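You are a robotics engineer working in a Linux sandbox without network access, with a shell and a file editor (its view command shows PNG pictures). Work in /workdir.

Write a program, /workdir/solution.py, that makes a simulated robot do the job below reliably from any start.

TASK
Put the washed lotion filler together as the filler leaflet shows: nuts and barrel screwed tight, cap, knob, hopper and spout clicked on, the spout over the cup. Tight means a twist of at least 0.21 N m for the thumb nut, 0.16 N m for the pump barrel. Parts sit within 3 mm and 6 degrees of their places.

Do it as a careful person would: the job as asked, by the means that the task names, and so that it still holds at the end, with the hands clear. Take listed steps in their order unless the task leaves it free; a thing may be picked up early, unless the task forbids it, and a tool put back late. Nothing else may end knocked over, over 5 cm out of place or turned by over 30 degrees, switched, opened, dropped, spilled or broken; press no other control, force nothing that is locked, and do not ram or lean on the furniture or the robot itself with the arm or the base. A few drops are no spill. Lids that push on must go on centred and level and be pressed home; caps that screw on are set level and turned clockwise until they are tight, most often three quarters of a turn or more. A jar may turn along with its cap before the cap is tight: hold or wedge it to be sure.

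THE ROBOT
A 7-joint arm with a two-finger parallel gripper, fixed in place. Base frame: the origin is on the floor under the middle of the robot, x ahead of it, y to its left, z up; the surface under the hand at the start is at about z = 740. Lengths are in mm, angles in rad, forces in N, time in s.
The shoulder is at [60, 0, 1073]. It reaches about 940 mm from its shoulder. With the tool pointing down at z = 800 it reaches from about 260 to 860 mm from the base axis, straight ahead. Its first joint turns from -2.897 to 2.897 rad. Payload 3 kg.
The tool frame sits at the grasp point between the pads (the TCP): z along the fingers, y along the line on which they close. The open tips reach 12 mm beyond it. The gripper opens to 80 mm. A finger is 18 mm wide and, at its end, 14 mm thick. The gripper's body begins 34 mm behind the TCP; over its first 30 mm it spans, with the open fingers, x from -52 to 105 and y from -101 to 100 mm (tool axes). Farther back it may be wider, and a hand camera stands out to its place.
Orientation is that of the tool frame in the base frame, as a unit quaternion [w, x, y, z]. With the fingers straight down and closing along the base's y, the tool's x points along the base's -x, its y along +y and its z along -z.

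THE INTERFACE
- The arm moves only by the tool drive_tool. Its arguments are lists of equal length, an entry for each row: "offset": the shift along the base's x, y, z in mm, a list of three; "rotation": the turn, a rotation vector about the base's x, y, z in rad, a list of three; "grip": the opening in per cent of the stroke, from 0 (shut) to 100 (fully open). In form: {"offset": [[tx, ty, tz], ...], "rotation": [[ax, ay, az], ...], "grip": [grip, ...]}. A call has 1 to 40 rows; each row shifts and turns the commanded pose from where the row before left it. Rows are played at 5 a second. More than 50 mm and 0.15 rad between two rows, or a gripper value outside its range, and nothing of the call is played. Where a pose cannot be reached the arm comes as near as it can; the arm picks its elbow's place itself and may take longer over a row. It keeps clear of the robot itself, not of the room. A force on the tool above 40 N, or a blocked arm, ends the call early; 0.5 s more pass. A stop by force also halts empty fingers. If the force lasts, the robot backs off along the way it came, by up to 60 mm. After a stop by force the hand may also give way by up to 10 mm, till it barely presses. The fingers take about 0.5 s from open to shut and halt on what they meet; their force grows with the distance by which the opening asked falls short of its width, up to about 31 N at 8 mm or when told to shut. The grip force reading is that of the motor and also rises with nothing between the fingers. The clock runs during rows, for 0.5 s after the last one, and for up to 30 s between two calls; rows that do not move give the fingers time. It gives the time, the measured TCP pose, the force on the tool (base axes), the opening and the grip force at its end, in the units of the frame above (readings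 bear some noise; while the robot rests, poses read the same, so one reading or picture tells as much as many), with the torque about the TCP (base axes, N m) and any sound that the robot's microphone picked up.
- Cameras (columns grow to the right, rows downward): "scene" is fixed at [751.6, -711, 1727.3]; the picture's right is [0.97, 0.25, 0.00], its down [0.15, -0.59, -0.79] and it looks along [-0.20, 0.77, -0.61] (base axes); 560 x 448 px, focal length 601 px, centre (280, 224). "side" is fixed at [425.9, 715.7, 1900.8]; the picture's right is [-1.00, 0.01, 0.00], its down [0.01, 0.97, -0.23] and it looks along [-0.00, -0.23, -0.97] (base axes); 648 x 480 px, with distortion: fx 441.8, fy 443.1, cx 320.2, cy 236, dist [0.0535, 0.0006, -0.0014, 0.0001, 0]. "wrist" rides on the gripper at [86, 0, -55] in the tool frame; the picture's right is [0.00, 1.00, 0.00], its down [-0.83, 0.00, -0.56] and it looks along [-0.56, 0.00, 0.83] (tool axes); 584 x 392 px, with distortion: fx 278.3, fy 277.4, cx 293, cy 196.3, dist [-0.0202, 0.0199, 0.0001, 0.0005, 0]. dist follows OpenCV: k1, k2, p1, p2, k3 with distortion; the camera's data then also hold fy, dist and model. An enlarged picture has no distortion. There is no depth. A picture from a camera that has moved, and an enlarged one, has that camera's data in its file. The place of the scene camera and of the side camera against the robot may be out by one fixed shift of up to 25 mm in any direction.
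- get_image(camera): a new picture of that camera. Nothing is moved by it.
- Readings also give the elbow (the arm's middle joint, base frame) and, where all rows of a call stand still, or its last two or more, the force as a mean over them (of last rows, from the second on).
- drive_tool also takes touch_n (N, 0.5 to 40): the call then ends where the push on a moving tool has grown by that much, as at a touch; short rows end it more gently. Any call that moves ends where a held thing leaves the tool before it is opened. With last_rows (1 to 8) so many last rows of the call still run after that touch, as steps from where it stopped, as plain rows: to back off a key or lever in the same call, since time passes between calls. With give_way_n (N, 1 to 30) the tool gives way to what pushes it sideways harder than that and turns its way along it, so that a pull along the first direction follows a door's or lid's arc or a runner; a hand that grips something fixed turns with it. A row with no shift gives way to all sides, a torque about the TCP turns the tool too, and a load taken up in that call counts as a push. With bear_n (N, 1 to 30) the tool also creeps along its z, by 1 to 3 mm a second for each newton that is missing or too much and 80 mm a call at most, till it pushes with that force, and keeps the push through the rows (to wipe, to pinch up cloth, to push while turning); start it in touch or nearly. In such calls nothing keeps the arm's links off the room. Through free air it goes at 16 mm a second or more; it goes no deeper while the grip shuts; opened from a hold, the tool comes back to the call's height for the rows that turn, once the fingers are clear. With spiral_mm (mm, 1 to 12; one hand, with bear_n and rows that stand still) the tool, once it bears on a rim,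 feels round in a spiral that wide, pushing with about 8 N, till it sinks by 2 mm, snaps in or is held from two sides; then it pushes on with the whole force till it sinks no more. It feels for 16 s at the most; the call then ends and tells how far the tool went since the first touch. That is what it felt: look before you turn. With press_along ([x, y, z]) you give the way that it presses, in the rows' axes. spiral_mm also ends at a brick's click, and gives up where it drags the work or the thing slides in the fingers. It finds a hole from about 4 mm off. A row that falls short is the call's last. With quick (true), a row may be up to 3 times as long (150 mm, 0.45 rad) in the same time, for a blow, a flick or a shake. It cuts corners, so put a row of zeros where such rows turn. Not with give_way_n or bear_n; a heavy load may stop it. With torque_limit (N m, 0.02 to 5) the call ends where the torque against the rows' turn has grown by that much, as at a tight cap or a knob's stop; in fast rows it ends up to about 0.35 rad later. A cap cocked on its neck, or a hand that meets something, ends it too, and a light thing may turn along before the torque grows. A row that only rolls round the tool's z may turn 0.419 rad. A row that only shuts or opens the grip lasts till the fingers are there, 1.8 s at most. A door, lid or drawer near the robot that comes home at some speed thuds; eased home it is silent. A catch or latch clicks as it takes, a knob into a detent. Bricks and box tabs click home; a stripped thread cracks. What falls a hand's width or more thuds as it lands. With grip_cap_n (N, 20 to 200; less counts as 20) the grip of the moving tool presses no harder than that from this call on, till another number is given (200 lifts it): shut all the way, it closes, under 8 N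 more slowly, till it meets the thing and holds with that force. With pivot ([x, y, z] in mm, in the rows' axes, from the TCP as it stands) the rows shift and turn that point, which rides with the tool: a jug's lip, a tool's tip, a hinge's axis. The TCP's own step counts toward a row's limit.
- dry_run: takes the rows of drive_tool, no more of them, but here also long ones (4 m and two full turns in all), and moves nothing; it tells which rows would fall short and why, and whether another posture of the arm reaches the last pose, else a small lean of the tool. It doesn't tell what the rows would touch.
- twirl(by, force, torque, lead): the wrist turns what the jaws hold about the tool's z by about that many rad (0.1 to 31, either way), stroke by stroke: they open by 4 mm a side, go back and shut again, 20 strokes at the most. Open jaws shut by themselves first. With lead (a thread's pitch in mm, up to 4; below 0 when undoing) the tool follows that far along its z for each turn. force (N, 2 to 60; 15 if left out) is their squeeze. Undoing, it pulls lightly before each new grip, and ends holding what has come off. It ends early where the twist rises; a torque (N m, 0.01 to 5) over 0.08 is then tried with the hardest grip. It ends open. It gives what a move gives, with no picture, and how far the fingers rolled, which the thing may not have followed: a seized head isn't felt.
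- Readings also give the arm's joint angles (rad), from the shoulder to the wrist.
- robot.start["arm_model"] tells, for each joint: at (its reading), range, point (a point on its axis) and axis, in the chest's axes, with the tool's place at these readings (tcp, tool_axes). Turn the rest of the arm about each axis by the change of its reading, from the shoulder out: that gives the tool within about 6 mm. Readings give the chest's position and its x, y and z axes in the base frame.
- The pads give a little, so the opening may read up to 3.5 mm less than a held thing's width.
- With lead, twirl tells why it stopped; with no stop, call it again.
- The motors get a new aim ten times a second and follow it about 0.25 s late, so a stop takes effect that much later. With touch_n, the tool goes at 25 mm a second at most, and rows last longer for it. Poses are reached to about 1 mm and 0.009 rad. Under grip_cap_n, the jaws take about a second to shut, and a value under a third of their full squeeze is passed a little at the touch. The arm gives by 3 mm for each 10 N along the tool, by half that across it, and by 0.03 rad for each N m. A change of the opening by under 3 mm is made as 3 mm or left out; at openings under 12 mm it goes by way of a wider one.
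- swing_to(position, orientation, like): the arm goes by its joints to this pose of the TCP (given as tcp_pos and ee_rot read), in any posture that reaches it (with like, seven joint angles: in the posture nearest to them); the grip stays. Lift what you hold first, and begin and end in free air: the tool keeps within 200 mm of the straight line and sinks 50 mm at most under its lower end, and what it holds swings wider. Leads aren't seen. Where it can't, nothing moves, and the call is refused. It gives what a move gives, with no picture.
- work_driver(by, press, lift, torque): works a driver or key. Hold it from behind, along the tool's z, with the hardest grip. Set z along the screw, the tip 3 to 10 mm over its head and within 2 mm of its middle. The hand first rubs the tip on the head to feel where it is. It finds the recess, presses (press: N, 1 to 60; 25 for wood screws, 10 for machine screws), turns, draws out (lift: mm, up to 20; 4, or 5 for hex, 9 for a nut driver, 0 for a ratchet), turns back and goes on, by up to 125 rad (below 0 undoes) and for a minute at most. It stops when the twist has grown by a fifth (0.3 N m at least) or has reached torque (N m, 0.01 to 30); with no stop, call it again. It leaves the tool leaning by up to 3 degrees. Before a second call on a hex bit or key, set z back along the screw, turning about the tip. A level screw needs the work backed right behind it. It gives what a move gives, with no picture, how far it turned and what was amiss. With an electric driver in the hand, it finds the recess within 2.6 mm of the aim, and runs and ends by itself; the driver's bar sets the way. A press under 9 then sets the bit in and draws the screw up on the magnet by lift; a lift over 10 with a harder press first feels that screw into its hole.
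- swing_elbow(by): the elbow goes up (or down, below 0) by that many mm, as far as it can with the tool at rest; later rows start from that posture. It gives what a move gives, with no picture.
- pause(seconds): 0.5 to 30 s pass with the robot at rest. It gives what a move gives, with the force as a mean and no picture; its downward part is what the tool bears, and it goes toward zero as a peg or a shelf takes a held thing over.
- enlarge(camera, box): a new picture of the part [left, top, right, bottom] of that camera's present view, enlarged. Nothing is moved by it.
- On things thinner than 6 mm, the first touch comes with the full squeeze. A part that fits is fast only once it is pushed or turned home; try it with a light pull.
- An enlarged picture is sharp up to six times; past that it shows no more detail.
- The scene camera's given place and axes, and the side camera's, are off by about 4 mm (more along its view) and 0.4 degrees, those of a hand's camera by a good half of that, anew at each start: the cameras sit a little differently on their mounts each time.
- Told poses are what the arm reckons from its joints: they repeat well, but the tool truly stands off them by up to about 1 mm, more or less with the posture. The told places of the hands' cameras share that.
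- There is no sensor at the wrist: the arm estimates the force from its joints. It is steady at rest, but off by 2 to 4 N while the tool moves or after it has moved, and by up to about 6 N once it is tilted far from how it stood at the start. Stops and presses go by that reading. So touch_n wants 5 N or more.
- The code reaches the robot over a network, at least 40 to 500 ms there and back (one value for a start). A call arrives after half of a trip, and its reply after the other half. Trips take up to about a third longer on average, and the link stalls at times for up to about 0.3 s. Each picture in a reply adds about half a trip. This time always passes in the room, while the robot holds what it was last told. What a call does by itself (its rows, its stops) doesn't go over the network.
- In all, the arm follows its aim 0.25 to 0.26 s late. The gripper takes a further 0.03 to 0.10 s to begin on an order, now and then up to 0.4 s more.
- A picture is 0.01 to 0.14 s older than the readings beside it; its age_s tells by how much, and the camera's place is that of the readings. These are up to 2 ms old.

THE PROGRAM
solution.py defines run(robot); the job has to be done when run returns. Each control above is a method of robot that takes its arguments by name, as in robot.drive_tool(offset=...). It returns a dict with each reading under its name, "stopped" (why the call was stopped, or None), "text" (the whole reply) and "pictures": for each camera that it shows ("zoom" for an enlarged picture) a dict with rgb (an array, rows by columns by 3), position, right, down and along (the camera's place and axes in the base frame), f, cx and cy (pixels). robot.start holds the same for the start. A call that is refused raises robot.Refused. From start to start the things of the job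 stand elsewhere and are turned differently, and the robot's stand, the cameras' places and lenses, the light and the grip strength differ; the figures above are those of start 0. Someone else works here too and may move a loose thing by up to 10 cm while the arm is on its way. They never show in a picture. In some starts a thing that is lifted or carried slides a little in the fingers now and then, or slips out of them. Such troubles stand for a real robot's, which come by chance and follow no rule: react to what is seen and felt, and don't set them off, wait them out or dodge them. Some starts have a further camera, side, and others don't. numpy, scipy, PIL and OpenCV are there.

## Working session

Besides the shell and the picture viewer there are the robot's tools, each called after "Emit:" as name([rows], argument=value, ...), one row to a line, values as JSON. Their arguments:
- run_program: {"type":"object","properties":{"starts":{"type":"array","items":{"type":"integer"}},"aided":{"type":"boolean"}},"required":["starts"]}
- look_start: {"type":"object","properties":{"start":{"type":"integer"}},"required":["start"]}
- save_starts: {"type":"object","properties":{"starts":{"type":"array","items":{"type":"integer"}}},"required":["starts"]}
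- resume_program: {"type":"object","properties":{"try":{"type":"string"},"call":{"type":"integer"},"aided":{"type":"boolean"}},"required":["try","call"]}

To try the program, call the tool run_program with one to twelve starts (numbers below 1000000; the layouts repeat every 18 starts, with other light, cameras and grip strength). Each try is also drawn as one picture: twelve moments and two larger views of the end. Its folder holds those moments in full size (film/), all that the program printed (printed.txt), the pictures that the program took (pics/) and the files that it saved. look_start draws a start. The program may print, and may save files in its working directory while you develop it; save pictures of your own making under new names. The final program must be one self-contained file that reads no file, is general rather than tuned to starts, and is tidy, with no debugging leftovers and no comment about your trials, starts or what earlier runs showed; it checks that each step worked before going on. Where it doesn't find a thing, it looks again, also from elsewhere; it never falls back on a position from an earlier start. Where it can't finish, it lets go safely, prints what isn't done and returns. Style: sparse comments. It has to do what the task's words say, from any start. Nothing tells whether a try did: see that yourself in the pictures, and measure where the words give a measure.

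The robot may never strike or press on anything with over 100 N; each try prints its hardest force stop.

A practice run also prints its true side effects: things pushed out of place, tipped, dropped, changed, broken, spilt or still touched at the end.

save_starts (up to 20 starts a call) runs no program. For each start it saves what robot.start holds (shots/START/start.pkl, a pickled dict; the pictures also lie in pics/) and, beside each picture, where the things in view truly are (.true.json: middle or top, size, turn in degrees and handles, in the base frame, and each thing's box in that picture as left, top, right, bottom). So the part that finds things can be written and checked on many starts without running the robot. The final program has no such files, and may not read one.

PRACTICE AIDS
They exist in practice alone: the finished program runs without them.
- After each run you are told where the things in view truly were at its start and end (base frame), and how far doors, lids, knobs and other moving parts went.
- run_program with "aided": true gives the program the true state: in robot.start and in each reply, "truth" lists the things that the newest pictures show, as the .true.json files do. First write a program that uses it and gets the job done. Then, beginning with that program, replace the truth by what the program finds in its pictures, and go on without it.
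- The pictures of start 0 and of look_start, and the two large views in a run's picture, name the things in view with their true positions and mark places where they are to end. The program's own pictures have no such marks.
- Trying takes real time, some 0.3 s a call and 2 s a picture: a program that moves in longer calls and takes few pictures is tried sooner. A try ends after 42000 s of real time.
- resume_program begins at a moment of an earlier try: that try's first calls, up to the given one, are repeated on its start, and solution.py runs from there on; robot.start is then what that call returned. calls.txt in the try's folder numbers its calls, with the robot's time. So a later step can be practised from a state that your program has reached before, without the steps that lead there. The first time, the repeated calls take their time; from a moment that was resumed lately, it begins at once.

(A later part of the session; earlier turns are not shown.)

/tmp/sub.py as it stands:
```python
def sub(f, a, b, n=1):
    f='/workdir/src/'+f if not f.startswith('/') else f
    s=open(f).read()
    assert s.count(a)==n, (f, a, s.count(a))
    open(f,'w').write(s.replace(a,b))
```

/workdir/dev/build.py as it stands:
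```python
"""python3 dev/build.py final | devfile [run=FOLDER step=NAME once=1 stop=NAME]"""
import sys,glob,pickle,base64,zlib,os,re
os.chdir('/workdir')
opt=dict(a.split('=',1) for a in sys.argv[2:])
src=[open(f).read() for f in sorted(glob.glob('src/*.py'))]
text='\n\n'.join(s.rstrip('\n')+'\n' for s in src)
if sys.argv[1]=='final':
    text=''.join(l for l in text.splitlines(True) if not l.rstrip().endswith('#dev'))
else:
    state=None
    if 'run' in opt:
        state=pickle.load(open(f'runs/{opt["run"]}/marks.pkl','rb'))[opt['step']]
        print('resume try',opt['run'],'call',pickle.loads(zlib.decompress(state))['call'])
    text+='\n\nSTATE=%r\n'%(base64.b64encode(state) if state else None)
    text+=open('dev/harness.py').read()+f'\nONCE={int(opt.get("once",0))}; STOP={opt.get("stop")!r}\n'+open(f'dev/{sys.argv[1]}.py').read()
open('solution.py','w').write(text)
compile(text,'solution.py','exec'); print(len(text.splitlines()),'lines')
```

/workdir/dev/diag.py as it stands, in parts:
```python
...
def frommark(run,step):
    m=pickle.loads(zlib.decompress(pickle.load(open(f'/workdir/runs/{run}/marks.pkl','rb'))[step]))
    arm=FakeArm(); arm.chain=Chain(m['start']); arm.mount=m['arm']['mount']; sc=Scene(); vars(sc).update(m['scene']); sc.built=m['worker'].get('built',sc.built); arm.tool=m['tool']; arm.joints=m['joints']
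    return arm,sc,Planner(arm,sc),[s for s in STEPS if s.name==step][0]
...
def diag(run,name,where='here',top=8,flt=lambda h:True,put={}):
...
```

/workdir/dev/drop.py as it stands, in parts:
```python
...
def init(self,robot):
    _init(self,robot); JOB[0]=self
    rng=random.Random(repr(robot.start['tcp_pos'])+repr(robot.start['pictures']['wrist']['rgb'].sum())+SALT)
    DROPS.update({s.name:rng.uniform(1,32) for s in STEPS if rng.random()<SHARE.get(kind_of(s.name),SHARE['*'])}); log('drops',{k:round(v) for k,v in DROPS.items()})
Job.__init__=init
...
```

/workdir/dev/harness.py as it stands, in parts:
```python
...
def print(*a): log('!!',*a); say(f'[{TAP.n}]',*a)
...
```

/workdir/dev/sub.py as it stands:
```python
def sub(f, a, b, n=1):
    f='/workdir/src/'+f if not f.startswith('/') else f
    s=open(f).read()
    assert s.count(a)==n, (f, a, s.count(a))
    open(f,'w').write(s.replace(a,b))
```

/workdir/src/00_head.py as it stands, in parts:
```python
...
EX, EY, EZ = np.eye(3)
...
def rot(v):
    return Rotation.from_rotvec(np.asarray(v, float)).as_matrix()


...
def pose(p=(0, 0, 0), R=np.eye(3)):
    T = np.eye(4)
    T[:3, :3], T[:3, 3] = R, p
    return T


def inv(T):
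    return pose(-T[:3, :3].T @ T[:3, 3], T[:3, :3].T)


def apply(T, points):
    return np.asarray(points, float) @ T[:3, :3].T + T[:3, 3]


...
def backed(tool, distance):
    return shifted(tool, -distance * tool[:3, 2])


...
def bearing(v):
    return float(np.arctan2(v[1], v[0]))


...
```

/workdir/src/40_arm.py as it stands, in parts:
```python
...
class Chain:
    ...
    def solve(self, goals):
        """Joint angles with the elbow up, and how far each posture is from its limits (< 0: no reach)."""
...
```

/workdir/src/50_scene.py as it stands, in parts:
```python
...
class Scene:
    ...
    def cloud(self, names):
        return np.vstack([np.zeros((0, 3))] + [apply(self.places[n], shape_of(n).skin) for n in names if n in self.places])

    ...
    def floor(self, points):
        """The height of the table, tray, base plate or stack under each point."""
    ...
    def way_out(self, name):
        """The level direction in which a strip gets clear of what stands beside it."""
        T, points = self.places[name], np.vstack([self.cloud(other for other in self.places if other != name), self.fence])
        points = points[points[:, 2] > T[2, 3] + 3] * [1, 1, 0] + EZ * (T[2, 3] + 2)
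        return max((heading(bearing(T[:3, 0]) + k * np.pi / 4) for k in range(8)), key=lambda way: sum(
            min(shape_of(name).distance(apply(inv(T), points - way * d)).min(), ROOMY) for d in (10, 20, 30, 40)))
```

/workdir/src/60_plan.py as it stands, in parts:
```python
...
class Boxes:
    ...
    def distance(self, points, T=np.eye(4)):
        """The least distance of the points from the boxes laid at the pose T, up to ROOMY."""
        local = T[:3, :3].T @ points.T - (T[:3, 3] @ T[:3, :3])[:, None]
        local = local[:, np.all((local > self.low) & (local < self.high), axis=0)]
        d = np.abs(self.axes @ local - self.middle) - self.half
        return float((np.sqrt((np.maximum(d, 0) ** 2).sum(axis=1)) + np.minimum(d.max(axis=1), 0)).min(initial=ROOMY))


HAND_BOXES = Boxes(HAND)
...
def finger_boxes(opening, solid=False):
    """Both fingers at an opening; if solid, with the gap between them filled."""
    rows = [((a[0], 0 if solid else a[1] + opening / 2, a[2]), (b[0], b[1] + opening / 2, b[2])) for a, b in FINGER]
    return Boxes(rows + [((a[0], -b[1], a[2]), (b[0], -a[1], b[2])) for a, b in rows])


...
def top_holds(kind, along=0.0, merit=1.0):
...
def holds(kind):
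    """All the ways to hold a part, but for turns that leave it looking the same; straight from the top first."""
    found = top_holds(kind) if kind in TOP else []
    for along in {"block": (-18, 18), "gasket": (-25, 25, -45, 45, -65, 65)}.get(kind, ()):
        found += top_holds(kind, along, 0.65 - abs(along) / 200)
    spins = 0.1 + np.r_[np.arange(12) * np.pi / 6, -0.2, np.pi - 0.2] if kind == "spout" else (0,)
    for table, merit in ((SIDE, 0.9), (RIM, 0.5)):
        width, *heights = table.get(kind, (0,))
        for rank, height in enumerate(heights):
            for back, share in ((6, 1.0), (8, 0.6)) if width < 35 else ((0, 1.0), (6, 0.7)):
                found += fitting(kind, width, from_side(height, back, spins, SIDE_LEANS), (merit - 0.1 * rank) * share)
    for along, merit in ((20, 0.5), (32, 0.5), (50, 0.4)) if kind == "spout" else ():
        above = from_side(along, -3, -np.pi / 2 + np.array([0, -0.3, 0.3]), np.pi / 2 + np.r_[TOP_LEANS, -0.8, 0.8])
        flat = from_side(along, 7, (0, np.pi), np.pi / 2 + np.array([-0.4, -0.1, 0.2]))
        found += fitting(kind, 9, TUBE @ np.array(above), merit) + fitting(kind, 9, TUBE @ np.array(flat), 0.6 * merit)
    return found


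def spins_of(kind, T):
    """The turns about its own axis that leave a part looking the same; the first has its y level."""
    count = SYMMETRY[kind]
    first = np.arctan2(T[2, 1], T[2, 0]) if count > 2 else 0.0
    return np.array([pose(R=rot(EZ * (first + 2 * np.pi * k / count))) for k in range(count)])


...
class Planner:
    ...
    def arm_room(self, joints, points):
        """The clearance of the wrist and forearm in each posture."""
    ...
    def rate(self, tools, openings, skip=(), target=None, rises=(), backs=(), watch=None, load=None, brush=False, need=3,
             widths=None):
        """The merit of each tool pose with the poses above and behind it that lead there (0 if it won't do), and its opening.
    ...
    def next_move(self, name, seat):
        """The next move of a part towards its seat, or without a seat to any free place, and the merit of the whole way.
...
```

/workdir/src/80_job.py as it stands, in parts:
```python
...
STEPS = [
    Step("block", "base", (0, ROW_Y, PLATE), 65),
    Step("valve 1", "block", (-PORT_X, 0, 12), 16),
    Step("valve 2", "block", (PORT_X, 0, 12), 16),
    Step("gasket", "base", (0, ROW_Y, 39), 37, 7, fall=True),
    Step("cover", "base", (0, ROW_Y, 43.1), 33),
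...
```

```bash
cd /workdir; export OMP_NUM_THREADS=1; cat dev/diag.py; cat > /tmp/t.py <<'E'
exec(open('/workdir/dev/diag.py').read())
arm,sc,pl=frommark('051_start131','gasket')[:3]
sc.places['gasket']=pose([651.98,102.99,751.5],rot(EZ*np.radians(-95)))
print(apply(inv(sc.places['base']),sc.places['gasket'][:3,3]), np.degrees(bearing(sc.places['base'][:3,0])))
log=print
print(pl.next_move('gasket',STEPS[3].seat)[0])
name='gasket';T=sc.places[name]
options = [(hold, spin) for along in (60, -60, 85, -85, 100, -100) for hold in top_holds(name, along) for spin in spins_of(name, T)]
merit, opened = pl.rate([T @ spin @ hold.T for hold, spin in options], [hold.openings for hold, _ in options],[name], backs=(35, 75))
print(merit.max(), sc.way_out(name))
E
python3 /tmp/t.py
```

```text
__name__='x'; exec(open('/workdir/dev/plantest.py').read())
import zlib
def frommark(run,step):
    m=pickle.loads(zlib.decompress(pickle.load(open(f'/workdir/runs/{run}/marks.pkl','rb'))[step]))
    arm=FakeArm(); arm.chain=Chain(m['start']); arm.mount=m['arm']['mount']; sc=Scene(); vars(sc).update(m['scene']); sc.built=m['worker'].get('built',sc.built); arm.tool=m['tool']; arm.joints=m['joints']
    return arm,sc,Planner(arm,sc),[s for s in STEPS if s.name==step][0]
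def upto(run,name):
    if run not in S: return frommark(run,name)
    arm,sc,pl=setup(run)
    for st in STEPS:
        if st.name==name: return arm,sc,pl,st
        sc.build_in(st.name,st.seat,0)
def diag(run,name,where='here',top=8,flt=lambda h:True,put={}):
    arm,sc,pl,st=upto(run,name); sc.places.update(put); site=Site(sc.places[name],rise=15.) if where=='here' else st.seat if where=='seat' else where; T=site.at(sc,site.rest); rows=[]
    clouds={n:sc.cloud([n]) for n in sc.places if n!=name}; clouds['fence']=sc.fence; allp=np.vstack(list(clouds.values()))
    for h in holds(kind_of(name)):
        if not flt(h): continue
        for s in spins_of(kind_of(name),T):
            t=T@s@h.T; e=ease(t)
            if not e: continue
            way=np.array([t,shifted(t,EZ*(site.rise-site.rest+20))]+[backed(t,d) for d in (25,50,75)]); q,r=arm.chain.solve(way); op=h.openings[-1][0]; fb=finger_boxes(round(op))
            hand=min((min(HAND_BOXES.distance(c,w) for w in way),n) for n,c in clouds.items()); fw=min((min(fb.distance(c,w) for w in way),n) for n,c in clouds.items())
            tips=apply(t,fb.corners); fl=3*(tips[:,2]-sc.floor(tips)).min(); low=apply(t,HAND_BOXES.corners)[:,2].min()-TRAY; ar=pl.arm_room(q,allp).min(); stretch=arm.chain.stretch(t)
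            rows.append((min(hand[0]/3,low/3,ar/3,fw[0]/.8,fl/.8,r.min()*30+1,(723-stretch)/3,3)+e*.5,f'p{h.T[:3,3].round()} w{h.width:.0f} tz{t[:3,2]} ease {e:.2f} reach {r.min():.2f} st {stretch:.0f} arm {ar:.0f} low {low:.0f} hand ({hand[1]} {hand[0]:.0f}) fing ({fw[1]} {fw[0]:.1f}) floor {fl:.1f}'))
    print(run,name,where,show(T),len(rows))
    for r in sorted(rows,key=lambda r:-r[0])[:top]: print('   ',r[1])
def lying(p,z): z=unit(z); return pose(p,np.c_[EZ,np.cross(z,EZ),z])
[52.63 90.57 11.44] -94.97422756437028
plan gasket merit 0.00 seat None
0.0
0.0 [0.77 0.64 0.  ]
```

```bash
cd /workdir; export OMP_NUM_THREADS=1; cat >> /tmp/t.py <<'E'
clouds={n:sc.cloud([n]) for n in sc.places if n!=name}; clouds['fence']=sc.fence; allp=np.vstack(list(clouds.values()))
for h,s in options:
    t=T@s@h.T
    if abs(h.T[0,3])<80 or h.T[2,3]>11: continue
    way=np.array([t]+[backed(t,d) for d in (35,75)]); q,r=arm.chain.solve(way); op=h.openings[-1][0]; fb=finger_boxes(round(op))
    hand=min((min(HAND_BOXES.distance(c,w) for w in way),n) for n,c in clouds.items()); fw=min((min(fb.distance(c,w) for w in way),n) for n,c in clouds.items())
    tips=apply(t,fb.corners); fl=3*(tips[:,2]-sc.floor(tips)).min()
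    print(apply(inv(sc.places['base']),t[:3,3]).round(),t[:3,2].round(2),t[:3,0].round(1),'reach',r.min().round(2),hand,fw,round(fl,1),pl.arm_room(q,allp).min())
print(list(sc.built))
E
python3 /tmp/t.py | cut -c1-200 | head -40
```

```text
[52.63 90.57 11.44] -94.97422756437028
plan gasket merit 0.00 seat None
0.0
0.0 [0.77 0.64 0.  ]
[138.  91.  20.] [ 0.  0. -1.] [0.1 1.  0. ] reach 0.39 (-5.962520113279858, 'hopper') (3.607453140607504, 'base') 25.5 25.0
[-32.  91.  20.] [ 0.  0. -1.] [-0.1 -1.   0. ] reach 1.0 (-2.4438397098166433, 'fence') (-3.9736064134940534, 'block') -91.5 25.0
[138.  91.  22.] [ 0.02  0.2  -0.98] [0.1 1.  0.2] reach 0.71 (-13.760148184819855, 'hopper') (2.971609591176286, 'base') 25.5 25.0
[-32.  91.  22.] [-0.02 -0.2  -0.98] [-0.1 -1.   0.2] reach 0.98 (0.8688609757515434, 'valve 1') (-3.864265531575029, 'block') -91.5 25.0
[138.  91.  22.] [-0.02 -0.2  -0.98] [ 0.1  1.  -0.2] reach 0.09 (-4.754758974154555, 'fence') (5.857871637506278, 'base') 25.5 25.0
[-32.  91.  22.] [ 0.02  0.2  -0.98] [-0.1 -1.  -0.2] reach 1.01 (-1.8331348126175726, 'fence') (-4.009620227893947, 'block') -91.5 25.0
[-32.  91.  20.] [ 0.  0. -1.] [0.1 1.  0. ] reach 0.12 (-2.4438397098166433, 'fence') (-3.9736064134940534, 'block') -91.5 25.0
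[138.  91.  20.] [ 0.  0. -1.] [-0.1 -1.   0. ] reach 0.95 (-6.862459159471001, 'hopper') (3.607453140607504, 'base') 25.5 25.0
[-32.  91.  22.] [ 0.02  0.2  -0.98] [0.1 1.  0.2] reach 0.41 (-1.8331348126175726, 'fence') (-4.009620227893947, 'block') -91.5 25.0
[138.  91.  22.] [-0.02 -0.2  -0.98] [-0.1 -1.   0.2] reach 0.99 (-9.736006885021538, 'hopper') (5.857871637506278, 'base') 25.5 25.0
[-32.  91.  22.] [-0.02 -0.2  -0.98] [ 0.1  1.  -0.2] reach -0.11 (0.8688609757516599, 'valve 1') (-3.864265531575029, 'block') -91.5 25.0
[138.  91.  22.] [ 0.02  0.2  -0.98] [-0.1 -1.  -0.2] reach 0.94 (-9.57260141070904, 'hopper') (2.971609591176278, 'base') 25.5 25.0
[153.  91.  20.] [ 0.  0. -1.] [0.1 1.  0. ] reach 0.41 (-13.367181011168967, 'hopper') (-0.609349334987769, 'tray 1') 10.5 25.0
[-47.  91.  20.] [ 0.  0. -1.] [-0.1 -1.   0. ] reach 0.99 (4.178974415978132, 'valve 1') (-7.255662917914378, 'valve 1') -91.5 25.0
[153.  91.  22.] [ 0.02  0.2  -0.98] [0.1 1.  0.2] reach 0.73 (-12.118212331635533, 'hopper') (-0.4087785434791158, 'tray 1') 10.5 25.0
[-47.  91.  22.] [-0.02 -0.2  -0.98] [-0.1 -1.   0.2] reach 0.96 (3.7936070325647506, 'valve 1') (-8.243084601239389, 'valve 1') -91.5 25.0
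[153.  91.  22.] [-0.02 -0.2  -0.98] [ 0.1  1.  -0.2] reach 0.11 (-8.537598077294263, 'hopper') (1.0416947393385954, 'tray 1') 21.2 25.0
[-47.  91.  22.] [ 0.02  0.2  -0.98] [-0.1 -1.  -0.2] reach 1.0 (-1.5093559654499131, 'fence') (-3.838353882221327, 'block') -91.5 25.0
[-47.  91.  20.] [ 0.  0. -1.] [0.1 1.  0. ] reach 0.09 (4.178974415978132, 'valve 1') (-7.255662917914378, 'valve 1') -91.5 25.0
[153.  91.  20.] [ 0.  0. -1.] [-0.1 -1.   0. ] reach 0.94 (-5.273505128126743, 'hopper') (-0.609349334987769, 'tray 1') 10.5 25.0
[-47.  91.  22.] [ 0.02  0.2  -0.98] [0.1 1.  0.2] reach 0.38 (-1.5093559654499131, 'fence') (-3.838353882221327, 'block') -91.5 25.0
[153.  91.  22.] [-0.02 -0.2  -0.98] [-0.1 -1.   0.2] reach 0.98 (-6.758001961506295, 'hopper') (1.0416947393384817, 'tray 1') 21.2 25.0
[-47.  91.  22.] [-0.02 -0.2  -0.98] [ 0.1  1.  -0.2] reach -0.12 (3.7936070325647506, 'valve 1') (-8.243084601239389, 'valve 1') -91.5 25.0
[153.  91.  22.] [ 0.02  0.2  -0.98] [-0.1 -1.  -0.2] reach 0.94 (-10.848813325827791, 'hopper') (-0.4087785434791158, 'tray 1') 10.5 25.0
['block', 'valve 1', 'valve 2']
```

```bash
cd /workdir; export OMP_NUM_THREADS=1; python3 - <<'E'
exec(open('/workdir/dev/sub.py').read())
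sub('60_plan.py','"gasket": (-25, 25, -45, 45, -65, 65)}','"gasket": (-25, 25, -45, 45, -65, 65, -90, 90)}')
E
python3 /tmp/t.py | head -4; (python3 dev/plantest.py half=0 > /tmp/p0.txt 2>&1 &  python3 dev/plantest.py half=1 > /tmp/p1.txt 2>&1; wait); sort -n /tmp/p0.txt /tmp/p1.txt | cut -c1-260
```

```text
[52.63 90.57 11.44] -94.97422756437028
plan gasket merit 0.00 seat None
0.0
0.0 [0.77 0.64 0.  ]
0 21s spout 0.04 park l1.57 | spout 0.05 port l0.82 | spout 0.08 port l0.2 tube31 | spout 0.09 l0.82
1 29s gasket 0.25 op7 x45 | barrel 0 | hopper 1.00 park | barrel 0.10 park l1.57 | spout 0.03 park l1.57 | spout 0.03 port l1.1 | spout 0.06 port l0.36 tube49 | spout 0.15 l0.82
2 18s barrel 0 | piston 1.00 park | barrel 0 | hopper 1.00 park | barrel 0.22 l1.3 | spout 0.05 port l0.82 | spout 0.09 port l0.2 tube49 | spout 0.30 l0.72
3 19s block 0.12 op4 | barrel 0.10 park l1.57 | spout 0.04 park l1.57 | spout 0.05 port l0.82 | spout 0.08 port l0.2 tube49 | spout 0.24 l0.72
5 12s barrel 0.12 park l1.57 | spout 0.07 park l1.57 tube19 | spout 0.16 l0.82
6 18s barrel 0 | hopper 1.00 park | barrel 0.10 park l1.57 | barrel 0.30 l1.3 | spout 0.05 port l0.95 | spout 0.08 port l0.33 tube31 | spout 0.18 l0.82
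8 17s barrel 0.25 l1.1 | spout 0.04 park l1.57 tube19 | spout 0.05 port l0.82 | spout 0.08 l0.2 tube49
9 25s block 0 | DRAG 884 | block 0.03 l0.6 x-18 | DRAG 856 | barrel 0.08 park l1.57 | spout 0.03 park l1.57 | spout 0.04 port l1.1 | spout 0.07 l0.33 tube49
12 10s barrel 0.11 l1.3 op7 | spout 0.24 l0.82 | hopper 0.17 l1.1
13 25s barrel 0 | hopper 1.00 park | barrel 0.16 l1.1 | cup 0.27 l0.33 | spout 0.02 park l1.57 | spout 0.02 port l1.1 | spout 0.04 port l0.82 | spout 0.07 l0.33 tube49
15 30s barrel 0.09 park l1.57 | spout 0.01 park l1.57 | spout 0.02 port l1.1 | spout 0.03 port l0.33 tube49 | spout 0.06 l0.33 tube49 | (spout 19s)
17 17s barrel 0.11 park l1.85 | spout 0.03 park l1.85 op7 | spout 0.03 port l0.82 | spout 0.06 l0.46 tube49 | hopper 0.11 l0.95
```

```bash
cd /workdir; python3 dev/build.py drop stop="nut 1"
```

```text
2299 lines
```

Emit:
run_program(starts=[131,132,135,128], aided=true)

```text
start 131: the program ran to its end; ended at 689 s after 361 calls; force stops 0; side effects: none; picture: runs/052_start131/film.png
truly, at the start (base frame, mm): filler base middle [567.0, 162.0, 777.0], turned -95.0 degrees; valve block middle [669.0, 482.0, 759.0], turned -85.0 degrees; check valve middle [436.0, 553.0, 759.0], turned -100.0 degrees; check valve middle [437.0, 498.0, 759.0], turned -85.0 degrees; gasket middle [514.0, 470.0, 755.0], turned -85.0 degrees; port cover middle [591.0, 476.0, 766.0], turned -85.0 degrees; piston middle [563.0, -148.0, 812.0], turned -90.0 degrees; dose collar middle [579.0, -202.0, 753.0], turned 3.0 degrees; drip cup middle [453.0, -56.0, 756.0], turned -90.0 degrees; hopper lid middle [535.0, -36.0, 760.0], turned -50.0 degrees; thumb nut middle [443.0, 430.0, 753.0], turned -85.0 degrees; thumb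 nut middle [430.0, 216.0, 748.0], turned 104.0 degrees; pump barrel middle [666.0, -177.0, 764.0], turned -160.0 degrees; barrel cap middle [453.0, -198.0, 754.0], turned 52.0 degrees; plunger knob middle [523.0, -230.0, 758.0], turned -1.0 degrees; spout middle [660.0, -294.0, 755.0], turned -107.0 degrees
truly, at the end (base frame, mm): filler base middle [567.0, 162.0, 777.0], turned -95.0 degrees; valve block middle [608.0, 160.0, 765.0], turned -95.0 degrees; check valve middle [612.0, 214.0, 777.0], turned -127.0 degrees; check valve middle [604.0, 105.0, 777.0], turned -101.0 degrees; gasket middle [607.0, 159.0, 781.0], turned -95.0 degrees; port cover middle [607.0, 159.0, 796.0], turned -95.0 degrees; piston middle [563.0, -148.0, 812.0], turned -90.0 degrees; dose collar middle [579.0, -202.0, 753.0], turned 3.0 degrees; drip cup middle [453.0, -56.0, 756.0], turned -90.0 degrees; hopper lid middle [535.0, -36.0, 760.0], turned -50.0 degrees; thumb nut middle [442.0, 430.0, 753.0], turned -85.0 degrees; thumb nut middle [430.0, 216.0, 748.0], turned 104.0 degrees; pump barrel middle [666.0, -177.0, 764.0], turned -160.0 degrees; barrel cap middle [453.0, -198.0, 754.0], turned 52.0 degrees; plunger knob middle [523.0, -230.0, 758.0], turned -1.0 degrees; spout middle [660.0, -294.0, 755.0], turned -107.0 degrees
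[48] block: the block slipped out of the fingers
[217] cover: the cover slipped out of the fingers
[265] cover: the cover slipped out of the fingers
[326] cover: the cover slipped out of the fingers
[359] Stopped: dev stop. Not done: nut 1, nut 2, barrel, piston, cap, collar, knob, cup, spout, hopper, lid.
end 361 calls 689 s, cpu 94

start 132: the program ran to its end; ended at 348 s after 198 calls; force stops 0; side effects: none; picture: runs/052_start132/film.png
truly, at the start (base frame, mm): filler base middle [511.0, 204.0, 777.0], turned 37.0 degrees; valve block middle [678.0, 540.0, 759.0], turned -83.0 degrees; check valve middle [440.0, 586.0, 759.0], turned -179.0 degrees; check valve middle [425.0, 530.0, 759.0], turned 165.0 degrees; gasket middle [523.0, 522.0, 755.0], turned -83.0 degrees; port cover middle [601.0, 531.0, 766.0], turned -83.0 degrees; piston middle [563.0, -98.0, 812.0], turned -90.0 degrees; dose collar middle [586.0, -215.0, 753.0], turned 38.0 degrees; drip cup middle [453.0, -6.0, 756.0], turned -90.0 degrees; hopper lid middle [558.0, -6.0, 760.0], turned -90.0 degrees; thumb nut middle [454.0, 479.0, 753.0], turned -83.0 degrees; thumb nut middle [470.0, 390.0, 753.0], turned 103.0 degrees; pump barrel middle [641.0, -89.0, 764.0], turned 36.0 degrees; barrel cap middle [453.0, -98.0, 754.0], turned -90.0 degrees; plunger knob middle [456.0, -229.0, 758.0], turned -91.0 degrees; spout middle [627.0, -161.0, 754.0], turned -180.0 degrees
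truly, at the end (base frame, mm): filler base middle [511.0, 204.0, 777.0], turned 37.0 degrees; valve block middle [487.0, 236.0, 765.0], turned 37.0 degrees; check valve middle [531.0, 269.0, 777.0], turned 143.0 degrees; check valve middle [443.0, 203.0, 777.0], turned 129.0 degrees; gasket middle [487.0, 236.0, 781.0], turned -143.0 degrees; port cover middle [487.0, 235.0, 796.0], turned 37.0 degrees; piston middle [563.0, -98.0, 812.0], turned -90.0 degrees; dose collar middle [586.0, -215.0, 753.0], turned 38.0 degrees; drip cup middle [453.0, -6.0, 756.0], turned -90.0 degrees; hopper lid middle [558.0, -6.0, 760.0], turned -90.0 degrees; thumb nut middle [454.0, 479.0, 753.0], turned -83.0 degrees; thumb nut middle [470.0, 390.0, 753.0], turned 103.0 degrees; pump barrel middle [641.0, -89.0, 764.0], turned 36.0 degrees; barrel cap middle [453.0, -98.0, 754.0], turned -90.0 degrees; plunger knob middle [456.0, -229.0, 758.0], turned -91.0 degrees; spout middle [627.0, -161.0, 754.0], turned -180.0 degrees
[53] block: the block slipped out of the fingers
[195] Stopped: dev stop. Not done: nut 1, nut 2, barrel, piston, cap, collar, knob, cup, spout, hopper, lid.
end 198 calls 348 s, cpu 44

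start 135: the program ran to its end; ended at 525 s after 248 calls; force stops 0; side effects: none; picture: runs/052_start135/film.png
truly, at the start (base frame, mm): filler base middle [381.0, 485.0, 777.0], turned -135.0 degrees; valve block middle [243.0, 850.0, 759.0], turned -42.0 degrees; check valve middle [19.0, 752.0, 759.0], turned 72.0 degrees; check valve middle [65.0, 701.0, 759.0], turned -42.0 degrees; gasket middle [139.0, 734.0, 755.0], turned -42.0 degrees; port cover middle [191.0, 792.0, 766.0], turned -42.0 degrees; piston middle [604.0, 339.0, 812.0], turned -44.0 degrees; dose collar middle [631.0, 268.0, 753.0], turned 35.0 degrees; drip cup middle [461.0, 324.0, 756.0], turned -44.0 degrees; hopper lid middle [559.0, 390.0, 760.0], turned -11.0 degrees; thumb nut middle [116.0, 656.0, 753.0], turned -42.0 degrees; thumb nut middle [322.0, 648.0, 748.0], turned 22.0 degrees; pump barrel middle [692.0, 361.0, 764.0], turned 46.0 degrees; barrel cap middle [527.0, 260.0, 754.0], turned -44.0 degrees; plunger knob middle [607.0, 177.0, 758.0], turned -24.0 degrees; spout middle [676.0, 300.0, 754.0], turned 137.0 degrees
truly, at the end (base frame, mm): filler base middle [381.0, 485.0, 777.0], turned -135.0 degrees; valve block middle [409.0, 456.0, 765.0], turned 44.0 degrees; check valve middle [370.0, 418.0, 777.0], turned 40.0 degrees; check valve middle [448.0, 495.0, 777.0], turned -88.0 degrees; gasket middle [409.0, 457.0, 781.0], turned -136.0 degrees; port cover middle [410.0, 457.0, 796.0], turned -135.0 degrees; piston middle [604.0, 339.0, 812.0], turned -44.0 degrees; dose collar middle [631.0, 268.0, 753.0], turned 35.0 degrees; drip cup middle [461.0, 324.0, 756.0], turned -44.0 degrees; hopper lid middle [559.0, 390.0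, 760.0], turned -11.0 degrees; thumb nut middle [116.0, 656.0, 753.0], turned -42.0 degrees; thumb nut middle [322.0, 648.0, 748.0], turned 22.0 degrees; pump barrel middle [692.0, 361.0, 764.0], turned 46.0 degrees; barrel cap middle [527.0, 260.0, 754.0], turned -44.0 degrees; plunger knob middle [607.0, 177.0, 758.0], turned -24.0 degrees; spout middle [676.0, 300.0, 754.0], turned 137.0 degrees
[97] block: the block slipped out of the fingers
[245] Stopped: dev stop. Not done: nut 1, nut 2, barrel, piston, cap, collar, knob, cup, spout, hopper, lid.
end 248 calls 525 s, cpu 53

start 128: the program ran to its end; ended at 468 s after 282 calls; force stops 0; side effects: none; picture: runs/052_start128/film.png
truly, at the start (base frame, mm): filler base middle [336.0, 392.0, 777.0], turned -47.0 degrees; valve block middle [257.0, 763.0, 759.0], turned -45.0 degrees; check valve middle [-6.0, 670.0, 759.0], turned -50.0 degrees; check valve middle [90.0, 626.0, 759.0], turned 47.0 degrees; gasket middle [146.0, 653.0, 755.0], turned -45.0 degrees; port cover middle [202.0, 708.0, 766.0], turned -45.0 degrees; piston middle [609.0, 258.0, 812.0], turned -45.0 degrees; dose collar middle [631.0, 185.0, 753.0], turned 137.0 degrees; drip cup middle [452.0, 252.0, 756.0], turned -71.0 degrees; hopper lid middle [540.0, 320.0, 760.0], turned -45.0 degrees; thumb nut middle [129.0, 554.0, 753.0], turned -164.0 degrees; thumb nut middle [207.0, 492.0, 751.0], turned 56.0 degrees; pump barrel middle [672.0, 334.0, 764.0], turned 67.0 degrees; barrel cap middle [543.0, 148.0, 754.0], turned 76.0 degrees; plunger knob middle [620.0, 127.0, 758.0], turned -168.0 degrees; spout middle [708.0, 283.0, 754.0], turned -179.0 degrees
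truly, at the end (base frame, mm): filler base middle [336.0, 392.0, 777.0], turned -47.0 degrees; valve block middle [364.0, 420.0, 765.0], turned -47.0 degrees; check valve middle [327.0, 460.0, 777.0], turned -74.0 degrees; check valve middle [402.0, 380.0, 777.0], turned 53.0 degrees; gasket middle [364.0, 420.0, 781.0], turned -47.0 degrees; port cover middle [365.0, 420.0, 796.0], turned -47.0 degrees; piston middle [609.0, 258.0, 812.0], turned -45.0 degrees; dose collar middle [631.0, 185.0, 753.0], turned 137.0 degrees; drip cup middle [452.0, 252.0, 756.0], turned -71.0 degrees; hopper lid middle [540.0, 320.0, 760.0], turned -45.0 degrees; thumb nut middle [129.0, 554.0, 753.0], turned -164.0 degrees; thumb nut middle [207.0, 492.0, 751.0], turned 57.0 degrees; pump barrel middle [672.0, 338.0, 764.0], turned 94.0 degrees; barrel cap middle [543.0, 148.0, 754.0], turned 76.0 degrees; plunger knob middle [620.0, 127.0, 758.0], turned -168.0 degrees; spout middle [708.0, 283.0, 754.0], turned -179.0 degrees
[46] block: the block slipped out of the fingers
[195] gasket: the gasket does not sit in its place
[279] Stopped: dev stop. Not done: nut 1, nut 2, barrel, piston, cap, collar, knob, cup, spout, hopper, lid.
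end 282 calls 468 s, cpu 54
```

```bash
cd /workdir; grep -h drops runs/052_*/log.txt; awk -F'[][ ]+' '$2>=200 && $2<=360' runs/052_start131/log.txt | grep -v 'travel.*1100\. *\]\|trim' | cut -c1-230
```

```text
[0 0s] drops {'block': 4, 'gasket': 17, 'cover': 18}
[0 0s] drops {'block': 4, 'gasket': 31, 'cover': 26}
[0 0s] drops {'block': 15, 'cover': 19}
[0 0s] drops {'block': 25}
[200 372s]   in hand gasket [ 0.18 -0.01  3.9 ] [-0.04 -1.2  -0.24] score 0.95 seen 0.57
[203 377s]   sink gap -0.36 off [ 0.33 -0.14] [ 0.9 -0.2  0.1]
[207 383s]   confirm gasket [ 0.43  0.27 -0.51] [-0.09 -0.08  0.06] score 0.98 seen 0.63
[207 383s]    truth gasket [607.0, 159.0, 781.0] [779.0, 783.0] yaw -95.0 tilt 0 
[207 383s] == mark cover cpu 44
[207 383s] plan cover merit 0.94 seat (array([ 0. ,  0. , 24.8]), 0.0, [12.000000000000004, 12.000000000000004], [0.94])
[210 391s] travel [589.11 476.18 852.6 ] tops [905. 905.] miss [0.62 0.38] astray 26
[211 391s]   sight cover [590.28 476.65 752.11] z[  0.   0. 100.] yaw-85.4 moved [ 1.17  0.47 -0.69] score 0.92 seen 0.84
[213 394s]   sight cover [590.33 476.75 751.96] z[  0.   0. 100.] yaw-85.4 moved [ 0.06  0.1  -0.15] score 0.92 seen 0.84
[216 400s]   gripped cover 27.5 32.9 off [ 0.09  0.84 -0.07] [-0.36  0.33  1.28]
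[217 401s]    > drive_tool {} | ft_force: [-0.9, -0.1, 0.3] opening: 0.0 stopped in row 6: the held thing left the tool; the commanded pose is now the measured one
[217 401s] !! cover: the cover slipped out of the fingers
[220 408s] travel [ 435.55  351.99 1080.  ] tops [ 917. 1080.] miss [0.3  0.42] astray 5
[245 441s]   base 0.78 -> 0.83 [ 0.62 -0.64 -0.25] 0.00
[245 441s]   tray [ 551.86 -146.63  740.09] z[  0.   0. 100.] yaw-89.9 0.96
[245 441s]   tray [549.16 472.96 739.91] z[  0.   0. 100.] yaw-85.4 0.98
[245 441s] survey: stray ['cover'] missing [] cover [589.55 476.08 752.81] z[  0.   0. 100.] yaw-85.4
[247 456s] travel [589.65 474.84 932.81] tops [1099.  933.] miss [0.84 0.39] astray 1
[249 459s] travel [589.65 474.84 932.81] tops [933. 933.] miss [0.49 0.33] astray 10
[251 463s] travel [589.65 474.84 932.81] tops [932. 933.] miss [0.56 0.29] astray 40
[252 463s]    identify 0.00:0.73 0.00:0.73 0.00:0.73 0.00:0.73 0.00:0.59 0.00:0.27 0.00:0.27
[252 463s]   examine cover [589.55 476.08 752.81] 3 views: [592.16 476.55 752.54] z[ -0.  -0. 100.] yaw-85.4 score 0.73 seen 0.99
[252 463s]    truth cover [592.0, 476.0, 766.0] [753.0, 779.0] yaw -86.0 tilt 0 
[253 475s] travel [ 435.96  351.49 1080.  ] tops [ 940. 1080.] miss [1.23 0.36] astray 7
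[254 476s] plan cover merit 0.94 seat (array([ 0. ,  0. , 24.8]), 0.0, [12.000000000000004, 12.000000000000004], [0.94])
[256 483s] travel [592.16 476.55 852.34] tops [1067.  905.] miss [0.37 0.21] astray 13
[257 483s]   sight cover [590.98 476.84 752.2 ] z[ -0.  -0. 100.] yaw-85.5 moved [-1.18  0.3  -0.34] score 0.92 seen 0.84
[259 486s]   sight cover [591.05 476.84 752.13] z[ -0.  -0. 100.] yaw-85.5 moved [ 0.07 -0.   -0.07] score 0.92 seen 0.84
[264 495s]   gripped cover 27.5 33.2 off [ 0.58 -0.85  0.45] [ 0.32 -0.08  0.96]
[265 497s]    > drive_tool {} | ft_force: [0.3, -0.9, -0.8] opening: 0.0 stopped in row 6: the held thing left the tool; the commanded pose is now the measured one
[265 497s] !! cover: the cover slipped out of the fingers
[268 503s] travel [ 435.61  351.92 1080.  ] tops [ 917. 1080.] miss [0.43 0.38] astray 2
[292 535s]   base 0.75 -> 0.80 [ 0.29 -0.87 -0.29] -0.00
[292 535s]   tray [ 551.82 -146.97  740.12] z[  0.   0. 100.] yaw-90.0 0.94
[292 535s]   tray [549.2  473.02 739.94] z[  0.   0. 100.] yaw-85.4 0.97
[292 535s] survey: stray ['cover'] missing [] cover [589.28 476.1  752.81] z[  0.   0. 100.] yaw-85.5
[293 548s] travel [589.38 474.86 932.81] tops [1097.  933.] miss [0.97 0.22] astray 4
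[295 550s] travel [589.38 474.86 932.81] tops [933. 933.] miss [1.13 0.46] astray 12
[297 554s] travel [589.38 474.86 932.81] tops [931. 933.] miss [1.4  0.29] astray 43
[298 554s]    identify 0.00:0.74 0.00:0.74 0.00:0.74 0.00:0.74 0.00:0.60 0.00:0.27 0.00:0.27
[298 554s]   examine cover [589.28 476.1  752.81] 3 views: [591.97 476.49 752.3 ] z[  0.   0. 100.] yaw-85.6 score 0.74 seen 0.99
[298 554s]    truth cover [592.0, 476.0, 766.0] [753.0, 779.0] yaw -86.0 tilt 0 
[299 564s] travel [ 436.14  351.26 1080.  ] tops [ 939. 1080.] miss [1.04 0.34] astray 7
[300 566s] plan cover merit 0.94 seat (array([ 0. ,  0. , 24.8]), 0.0, [12.000000000000004, 12.000000000000004], [0.94])
[302 572s] travel [591.97 476.49 852.1 ] tops [1067.  905.] miss [0.39 0.57] astray 13
[303 572s]   sight cover [590.83 476.79 752.18] z[  0.   0. 100.] yaw-85.6 moved [-1.14  0.29 -0.12] score 0.92 seen 0.84
[305 576s]   sight cover [590.73 476.84 752.03] z[  0.   0. 100.] yaw-85.6 moved [-0.1   0.06 -0.15] score 0.91 seen 0.84
[310 584s]   gripped cover 27.5 33.0 off [-0.08 -0.33  0.63] [0.1  0.73 0.43]
[312 587s]   in hand cover [ 0.28 -0.04 -0.05] [ 0.3  -0.03  0.25] score 0.90 seen 0.63
[315 597s] travel [652.59 105.07 861.58] tops [912. 912.] miss [1.28 0.48] astray 4
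[319 604s] travel [690.17 231.05 861.58] tops [902. 902.] miss [1.4  0.74] astray 1
[320 604s]   target base [ 46. -55.  20.] [84. 71. 20.] moved [ 0.08 -0.03 -0.28] yaw -94.99 score 0.86 seen 0.48
[321 606s] travel [606.21 160.03 861.31] tops [863. 861.] miss [1.3  0.79] astray 1
[322 606s]   in hand cover [-0.03  0.03  0.02] [0.2  0.02 0.01] score 0.89 seen 0.63
[326 614s] !! DROP cover at [606. 160. 829.] opening 0.0
[326 614s] !! cover: the cover slipped out of the fingers
[329 620s] travel [ 541.43  143.03 1080.  ] tops [ 918. 1080.] miss [0.49 0.57] astray 1
[353 652s]   base 0.68 -> 0.71 [ 0.65 -0.77 -0.05] -0.20
[353 652s]   tray [ 551.87 -146.73  740.07] z[  0.   0. 100.] yaw-90.0 0.94
[353 652s]   tray [549.43 472.86 739.89] z[  0.   0. 100.] yaw-85.4 0.98
[353 652s]   doubtful cover 0.65 [607.38 166.73 808.04] z[  0.28   2.97 -99.96] yaw85.0 | 0.63 [607.02 154.44 807.82] z[ -1.88  -0.85 -99.98] yaw-95.4 | 0.61 [607.72 166.89 807.96] z[ -1.56  -2.33 -99.96] yaw-95.0 |
[353 652s] survey: stray ['cover'] missing [] cover [607.38 166.73 808.04] z[  0.28   2.97 -99.96] yaw85.0
[354 672s] travel [607.52 168.28 962.99] tops [1096.  963.] miss [0.85 0.44] astray 10
[356 674s] travel [607.52 168.28 962.99] tops [963. 963.] miss [0.55 0.6 ] astray 7
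[358 678s] travel [607.52 168.28 962.99] tops [963. 963.] miss [0.75 0.82] astray 2
[359 678s]    identify 3.13:0.68 2.92:0.72 0.00:0.23 0.02:0.74 0.01:0.59 0.09:0.21 0.04:0.20
[359 678s]   examine cover [607.38 166.73 808.04] 3 views: [607.45 159.22 783.9 ] z[ 0.99  1.39 99.99] yaw-95.1 score 0.74 seen 0.87
[359 678s]    truth cover [607.0, 159.0, 796.0] [783.0, 809.0] yaw -95.0 tilt 0 
[359 678s]   confirm cover [0.48 1.22 0.97] [-0.55 -0.84 -0.16] score 0.74 seen 0.87
[359 678s]    truth cover [607.0, 159.0, 796.0] [783.0, 809.0] yaw -95.0 tilt 0 
[359 678s] == mark nut 1 cpu 94
[359 678s] !! Stopped: dev stop. Not done: nut 1, nut 2, barrel, piston, cap, collar, knob, cup, spout, hopper, lid.
```

```bash
cd /workdir; sed -i "s/rng.uniform(1,32)/rng.uniform(*WHEN)/; s/^SALT=.*/SALT='c'; WHEN=(4,8); SHARE={'gasket':1,'*':0.0}/" dev/drop.py; python3 dev/build.py drop stop="cover"
```

```text
2299 lines
```

Emit:
run_program(starts=[131,132,126,128], aided=true)

```text
start 131: the program ran to its end; ended at 474 s after 247 calls; force stops 0; side effects: none; picture: runs/053_start131/film.png
truly, at the start (base frame, mm): filler base middle [567.0, 162.0, 777.0], turned -95.0 degrees; valve block middle [669.0, 482.0, 759.0], turned -85.0 degrees; check valve middle [436.0, 553.0, 759.0], turned -100.0 degrees; check valve middle [437.0, 498.0, 759.0], turned -85.0 degrees; gasket middle [514.0, 470.0, 755.0], turned -85.0 degrees; port cover middle [591.0, 476.0, 766.0], turned -85.0 degrees; piston middle [563.0, -148.0, 812.0], turned -90.0 degrees; dose collar middle [579.0, -202.0, 753.0], turned 3.0 degrees; drip cup middle [453.0, -56.0, 756.0], turned -90.0 degrees; hopper lid middle [535.0, -36.0, 760.0], turned -50.0 degrees; thumb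 nut middle [443.0, 430.0, 753.0], turned -85.0 degrees; thumb nut middle [430.0, 216.0, 748.0], turned 104.0 degrees; pump barrel middle [666.0, -177.0, 764.0], turned -160.0 degrees; barrel cap middle [453.0, -198.0, 754.0], turned 52.0 degrees; plunger knob middle [523.0, -230.0, 758.0], turned -1.0 degrees; spout middle [660.0, -294.0, 755.0], turned -107.0 degrees
truly, at the end (base frame, mm): filler base middle [567.0, 162.0, 777.0], turned -95.0 degrees; valve block middle [606.0, 158.0, 765.0], turned -95.0 degrees; check valve middle [601.0, 104.0, 777.0], turned -118.0 degrees; check valve middle [612.0, 213.0, 777.0], turned -118.0 degrees; gasket middle [606.0, 159.0, 781.0], turned -95.0 degrees; port cover middle [591.0, 476.0, 766.0], turned -85.0 degrees; piston middle [563.0, -148.0, 812.0], turned -90.0 degrees; dose collar middle [579.0, -202.0, 753.0], turned 3.0 degrees; drip cup middle [453.0, -56.0, 756.0], turned -90.0 degrees; hopper lid middle [535.0, -36.0, 760.0], turned -50.0 degrees; thumb nut middle [442.0, 430.0, 753.0], turned -85.0 degrees; thumb nut middle [430.0, 216.0, 748.0], turned 104.0 degrees; pump barrel middle [666.0, -177.0, 764.0], turned -160.0 degrees; barrel cap middle [453.0, -198.0, 754.0], turned 52.0 degrees; plunger knob middle [523.0, -230.0, 758.0], turned -1.0 degrees; spout middle [660.0, -294.0, 755.0], turned -107.0 degrees
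[102] valve 2: the valve 2 is not where it was
[182] gasket: the gasket slipped out of the fingers
[244] Stopped: dev stop. Not done: cover, nut 1, nut 2, barrel, piston, cap, collar, knob, cup, spout, hopper, lid.
end 247 calls 474 s, cpu 62

start 132: the program ran to its end; ended at 304 s after 171 calls; force stops 0; side effects: fill gasket on the floor; picture: runs/053_start132/film.png
truly, at the start (base frame, mm): filler base middle [511.0, 204.0, 777.0], turned 37.0 degrees; valve block middle [678.0, 540.0, 759.0], turned -83.0 degrees; check valve middle [440.0, 586.0, 759.0], turned -179.0 degrees; check valve middle [425.0, 530.0, 759.0], turned 165.0 degrees; gasket middle [523.0, 522.0, 755.0], turned -83.0 degrees; port cover middle [601.0, 531.0, 766.0], turned -83.0 degrees; piston middle [563.0, -98.0, 812.0], turned -90.0 degrees; dose collar middle [586.0, -215.0, 753.0], turned 38.0 degrees; drip cup middle [453.0, -6.0, 756.0], turned -90.0 degrees; hopper lid middle [558.0, -6.0, 760.0], turned -90.0 degrees; thumb nut middle [454.0, 479.0, 753.0], turned -83.0 degrees; thumb nut middle [470.0, 390.0, 753.0], turned 103.0 degrees; pump barrel middle [641.0, -89.0, 764.0], turned 36.0 degrees; barrel cap middle [453.0, -98.0, 754.0], turned -90.0 degrees; plunger knob middle [456.0, -229.0, 758.0], turned -91.0 degrees; spout middle [627.0, -161.0, 754.0], turned -180.0 degrees
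truly, at the end (base frame, mm): filler base middle [511.0, 204.0, 777.0], turned 37.0 degrees; valve block middle [487.0, 237.0, 765.0], turned 37.0 degrees; check valve middle [532.0, 270.0, 777.0], turned 156.0 degrees; check valve middle [443.0, 205.0, 777.0], turned 130.0 degrees; gasket middle [30.0, 428.0, 2.0], turned -45.0 degrees; port cover middle [601.0, 531.0, 766.0], turned -83.0 degrees; piston middle [563.0, -98.0, 812.0], turned -90.0 degrees; dose collar middle [586.0, -215.0, 753.0], turned 38.0 degrees; drip cup middle [453.0, -6.0, 756.0], turned -90.0 degrees; hopper lid middle [558.0, -6.0, 760.0], turned -90.0 degrees; thumb nut middle [454.0, 479.0, 753.0], turned -83.0 degrees; thumb nut middle [470.0, 390.0, 753.0], turned 103.0 degrees; pump barrel middle [641.0, -89.0, 764.0], turned 36.0 degrees; barrel cap middle [453.0, -98.0, 754.0], turned -90.0 degrees; plunger knob middle [456.0, -229.0, 758.0], turned -91.0 degrees; spout middle [627.0, -161.0, 754.0], turned -180.0 degrees
[135] gasket: the gasket slipped out of the fingers
[168] Stopped: dev stop. Not done: cover, nut 1, nut 2, barrel, piston, cap, collar, knob, cup, spout, hopper, lid.
end 171 calls 304 s, cpu 44

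start 126: the program ran to its end; ended at 793 s after 453 calls; force stops 0; side effects: none; picture: runs/053_start126/film.png
truly, at the start (base frame, mm): filler base middle [361.0, 452.0, 777.0], turned -46.0 degrees; valve block middle [213.0, 739.0, 759.0], turned -45.0 degrees; check valve middle [-35.0, 633.0, 759.0], turned 179.0 degrees; check valve middle [46.0, 601.0, 759.0], turned 134.0 degrees; gasket middle [103.0, 629.0, 755.0], turned -45.0 degrees; port cover middle [158.0, 684.0, 766.0], turned -45.0 degrees; piston middle [576.0, 221.0, 812.0], turned -45.0 degrees; dose collar middle [602.0, 112.0, 753.0], turned -135.0 degrees; drip cup middle [415.0, 220.0, 756.0], turned -117.0 degrees; hopper lid middle [501.0, 309.0, 760.0], turned -5.0 degrees; thumb nut middle [74.0, 553.0, 753.0], turned -45.0 degrees; thumb nut middle [213.0, 385.0, 748.0], turned -146.0 degrees; pump barrel middle [647.0, 292.0, 792.0], turned -45.0 degrees; barrel cap middle [498.0, 143.0, 754.0], turned -45.0 degrees; plunger knob middle [534.0, 97.0, 758.0], turned 118.0 degrees; spout middle [657.0, 210.0, 754.0], turned 82.0 degrees
truly, at the end (base frame, mm): filler base middle [361.0, 452.0, 777.0], turned -46.0 degrees; valve block middle [390.0, 480.0, 765.0], turned -46.0 degrees; check valve middle [429.0, 441.0, 777.0], turned 168.0 degrees; check valve middle [351.0, 520.0, 777.0], turned 113.0 degrees; gasket middle [223.0, 585.0, 768.0], turned -43.0 degrees; port cover middle [158.0, 684.0, 766.0], turned -45.0 degrees; piston middle [576.0, 221.0, 812.0], turned -45.0 degrees; dose collar middle [602.0, 112.0, 753.0], turned -135.0 degrees; drip cup middle [415.0, 220.0, 756.0], turned -117.0 degrees; hopper lid middle [501.0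, 309.0, 760.0], turned -5.0 degrees; thumb nut middle [74.0, 553.0, 753.0], turned -45.0 degrees; thumb nut middle [213.0, 385.0, 748.0], turned -146.0 degrees; pump barrel middle [647.0, 292.0, 792.0], turned -45.0 degrees; barrel cap middle [498.0, 143.0, 754.0], turned -45.0 degrees; plunger knob middle [534.0, 97.0, 758.0], turned 118.0 degrees; spout middle [657.0, 210.0, 754.0], turned 82.0 degrees
[137] gasket: the gasket slipped out of the fingers
[171] gasket: the gasket is not to be seen
[206] gasket: there is no hold on the gasket
[240] gasket: there is no hold on the gasket
[275] gasket: there is no hold on the gasket
[310] gasket: there is no hold on the gasket
[345] gasket: there is no hold on the gasket
[380] gasket: there is no hold on the gasket
[415] gasket: there is no hold on the gasket
[450] gasket: there is no hold on the gasket
[450] Stopped: gave up on the gasket. Not done: gasket, cover, nut 1, nut 2, barrel, piston, cap, collar, knob, cup, spout, hopper, lid.
end 453 calls 794 s, cpu 150

start 128: the program ran to its end; ended at 793 s after 450 calls; force stops 0; side effects: none; picture: runs/053_start128/film.png
truly, at the start (base frame, mm): filler base middle [336.0, 392.0, 777.0], turned -47.0 degrees; valve block middle [257.0, 763.0, 759.0], turned -45.0 degrees; check valve middle [-6.0, 670.0, 759.0], turned -50.0 degrees; check valve middle [90.0, 626.0, 759.0], turned 47.0 degrees; gasket middle [146.0, 653.0, 755.0], turned -45.0 degrees; port cover middle [202.0, 708.0, 766.0], turned -45.0 degrees; piston middle [609.0, 258.0, 812.0], turned -45.0 degrees; dose collar middle [631.0, 185.0, 753.0], turned 137.0 degrees; drip cup middle [452.0, 252.0, 756.0], turned -71.0 degrees; hopper lid middle [540.0, 320.0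, 760.0], turned -45.0 degrees; thumb nut middle [129.0, 554.0, 753.0], turned -164.0 degrees; thumb nut middle [207.0, 492.0, 751.0], turned 56.0 degrees; pump barrel middle [672.0, 334.0, 764.0], turned 67.0 degrees; barrel cap middle [543.0, 148.0, 754.0], turned 76.0 degrees; plunger knob middle [620.0, 127.0, 758.0], turned -168.0 degrees; spout middle [708.0, 283.0, 754.0], turned -179.0 degrees
truly, at the end (base frame, mm): filler base middle [336.0, 392.0, 777.0], turned -47.0 degrees; valve block middle [365.0, 420.0, 765.0], turned -47.0 degrees; check valve middle [403.0, 380.0, 777.0], turned -109.0 degrees; check valve middle [327.0, 460.0, 777.0], turned 31.0 degrees; gasket middle [406.0, 474.0, 742.0], turned -48.0 degrees; port cover middle [202.0, 708.0, 766.0], turned -45.0 degrees; piston middle [609.0, 258.0, 812.0], turned -45.0 degrees; dose collar middle [631.0, 185.0, 753.0], turned 137.0 degrees; drip cup middle [452.0, 252.0, 756.0], turned -71.0 degrees; hopper lid middle [540.0, 320.0, 760.0], turned -45.0 degrees; thumb nut middle [129.0, 554.0, 753.0], turned -164.0 degrees; thumb nut middle [207.0, 492.0, 751.0], turned 57.0 degrees; pump barrel middle [672.0, 334.0, 764.0], turned 67.0 degrees; barrel cap middle [543.0, 148.0, 754.0], turned 76.0 degrees; plunger knob middle [620.0, 127.0, 758.0], turned -168.0 degrees; spout middle [708.0, 283.0, 754.0], turned -179.0 degrees
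[139] gasket: the gasket slipped out of the fingers
[175] gasket: there is no hold on the gasket
[209] gasket: there is no hold on the gasket
[243] gasket: there is no hold on the gasket
[277] gasket: there is no hold on the gasket
[311] gasket: there is no hold on the gasket
[346] gasket: there is no hold on the gasket
[380] gasket: there is no hold on the gasket
[414] gasket: there is no hold on the gasket
[448] gasket: there is no hold on the gasket
[448] Stopped: gave up on the gasket. Not done: gasket, cover, nut 1, nut 2, barrel, piston, cap, collar, knob, cup, spout, hopper, lid.
end 450 calls 793 s, cpu 148
```

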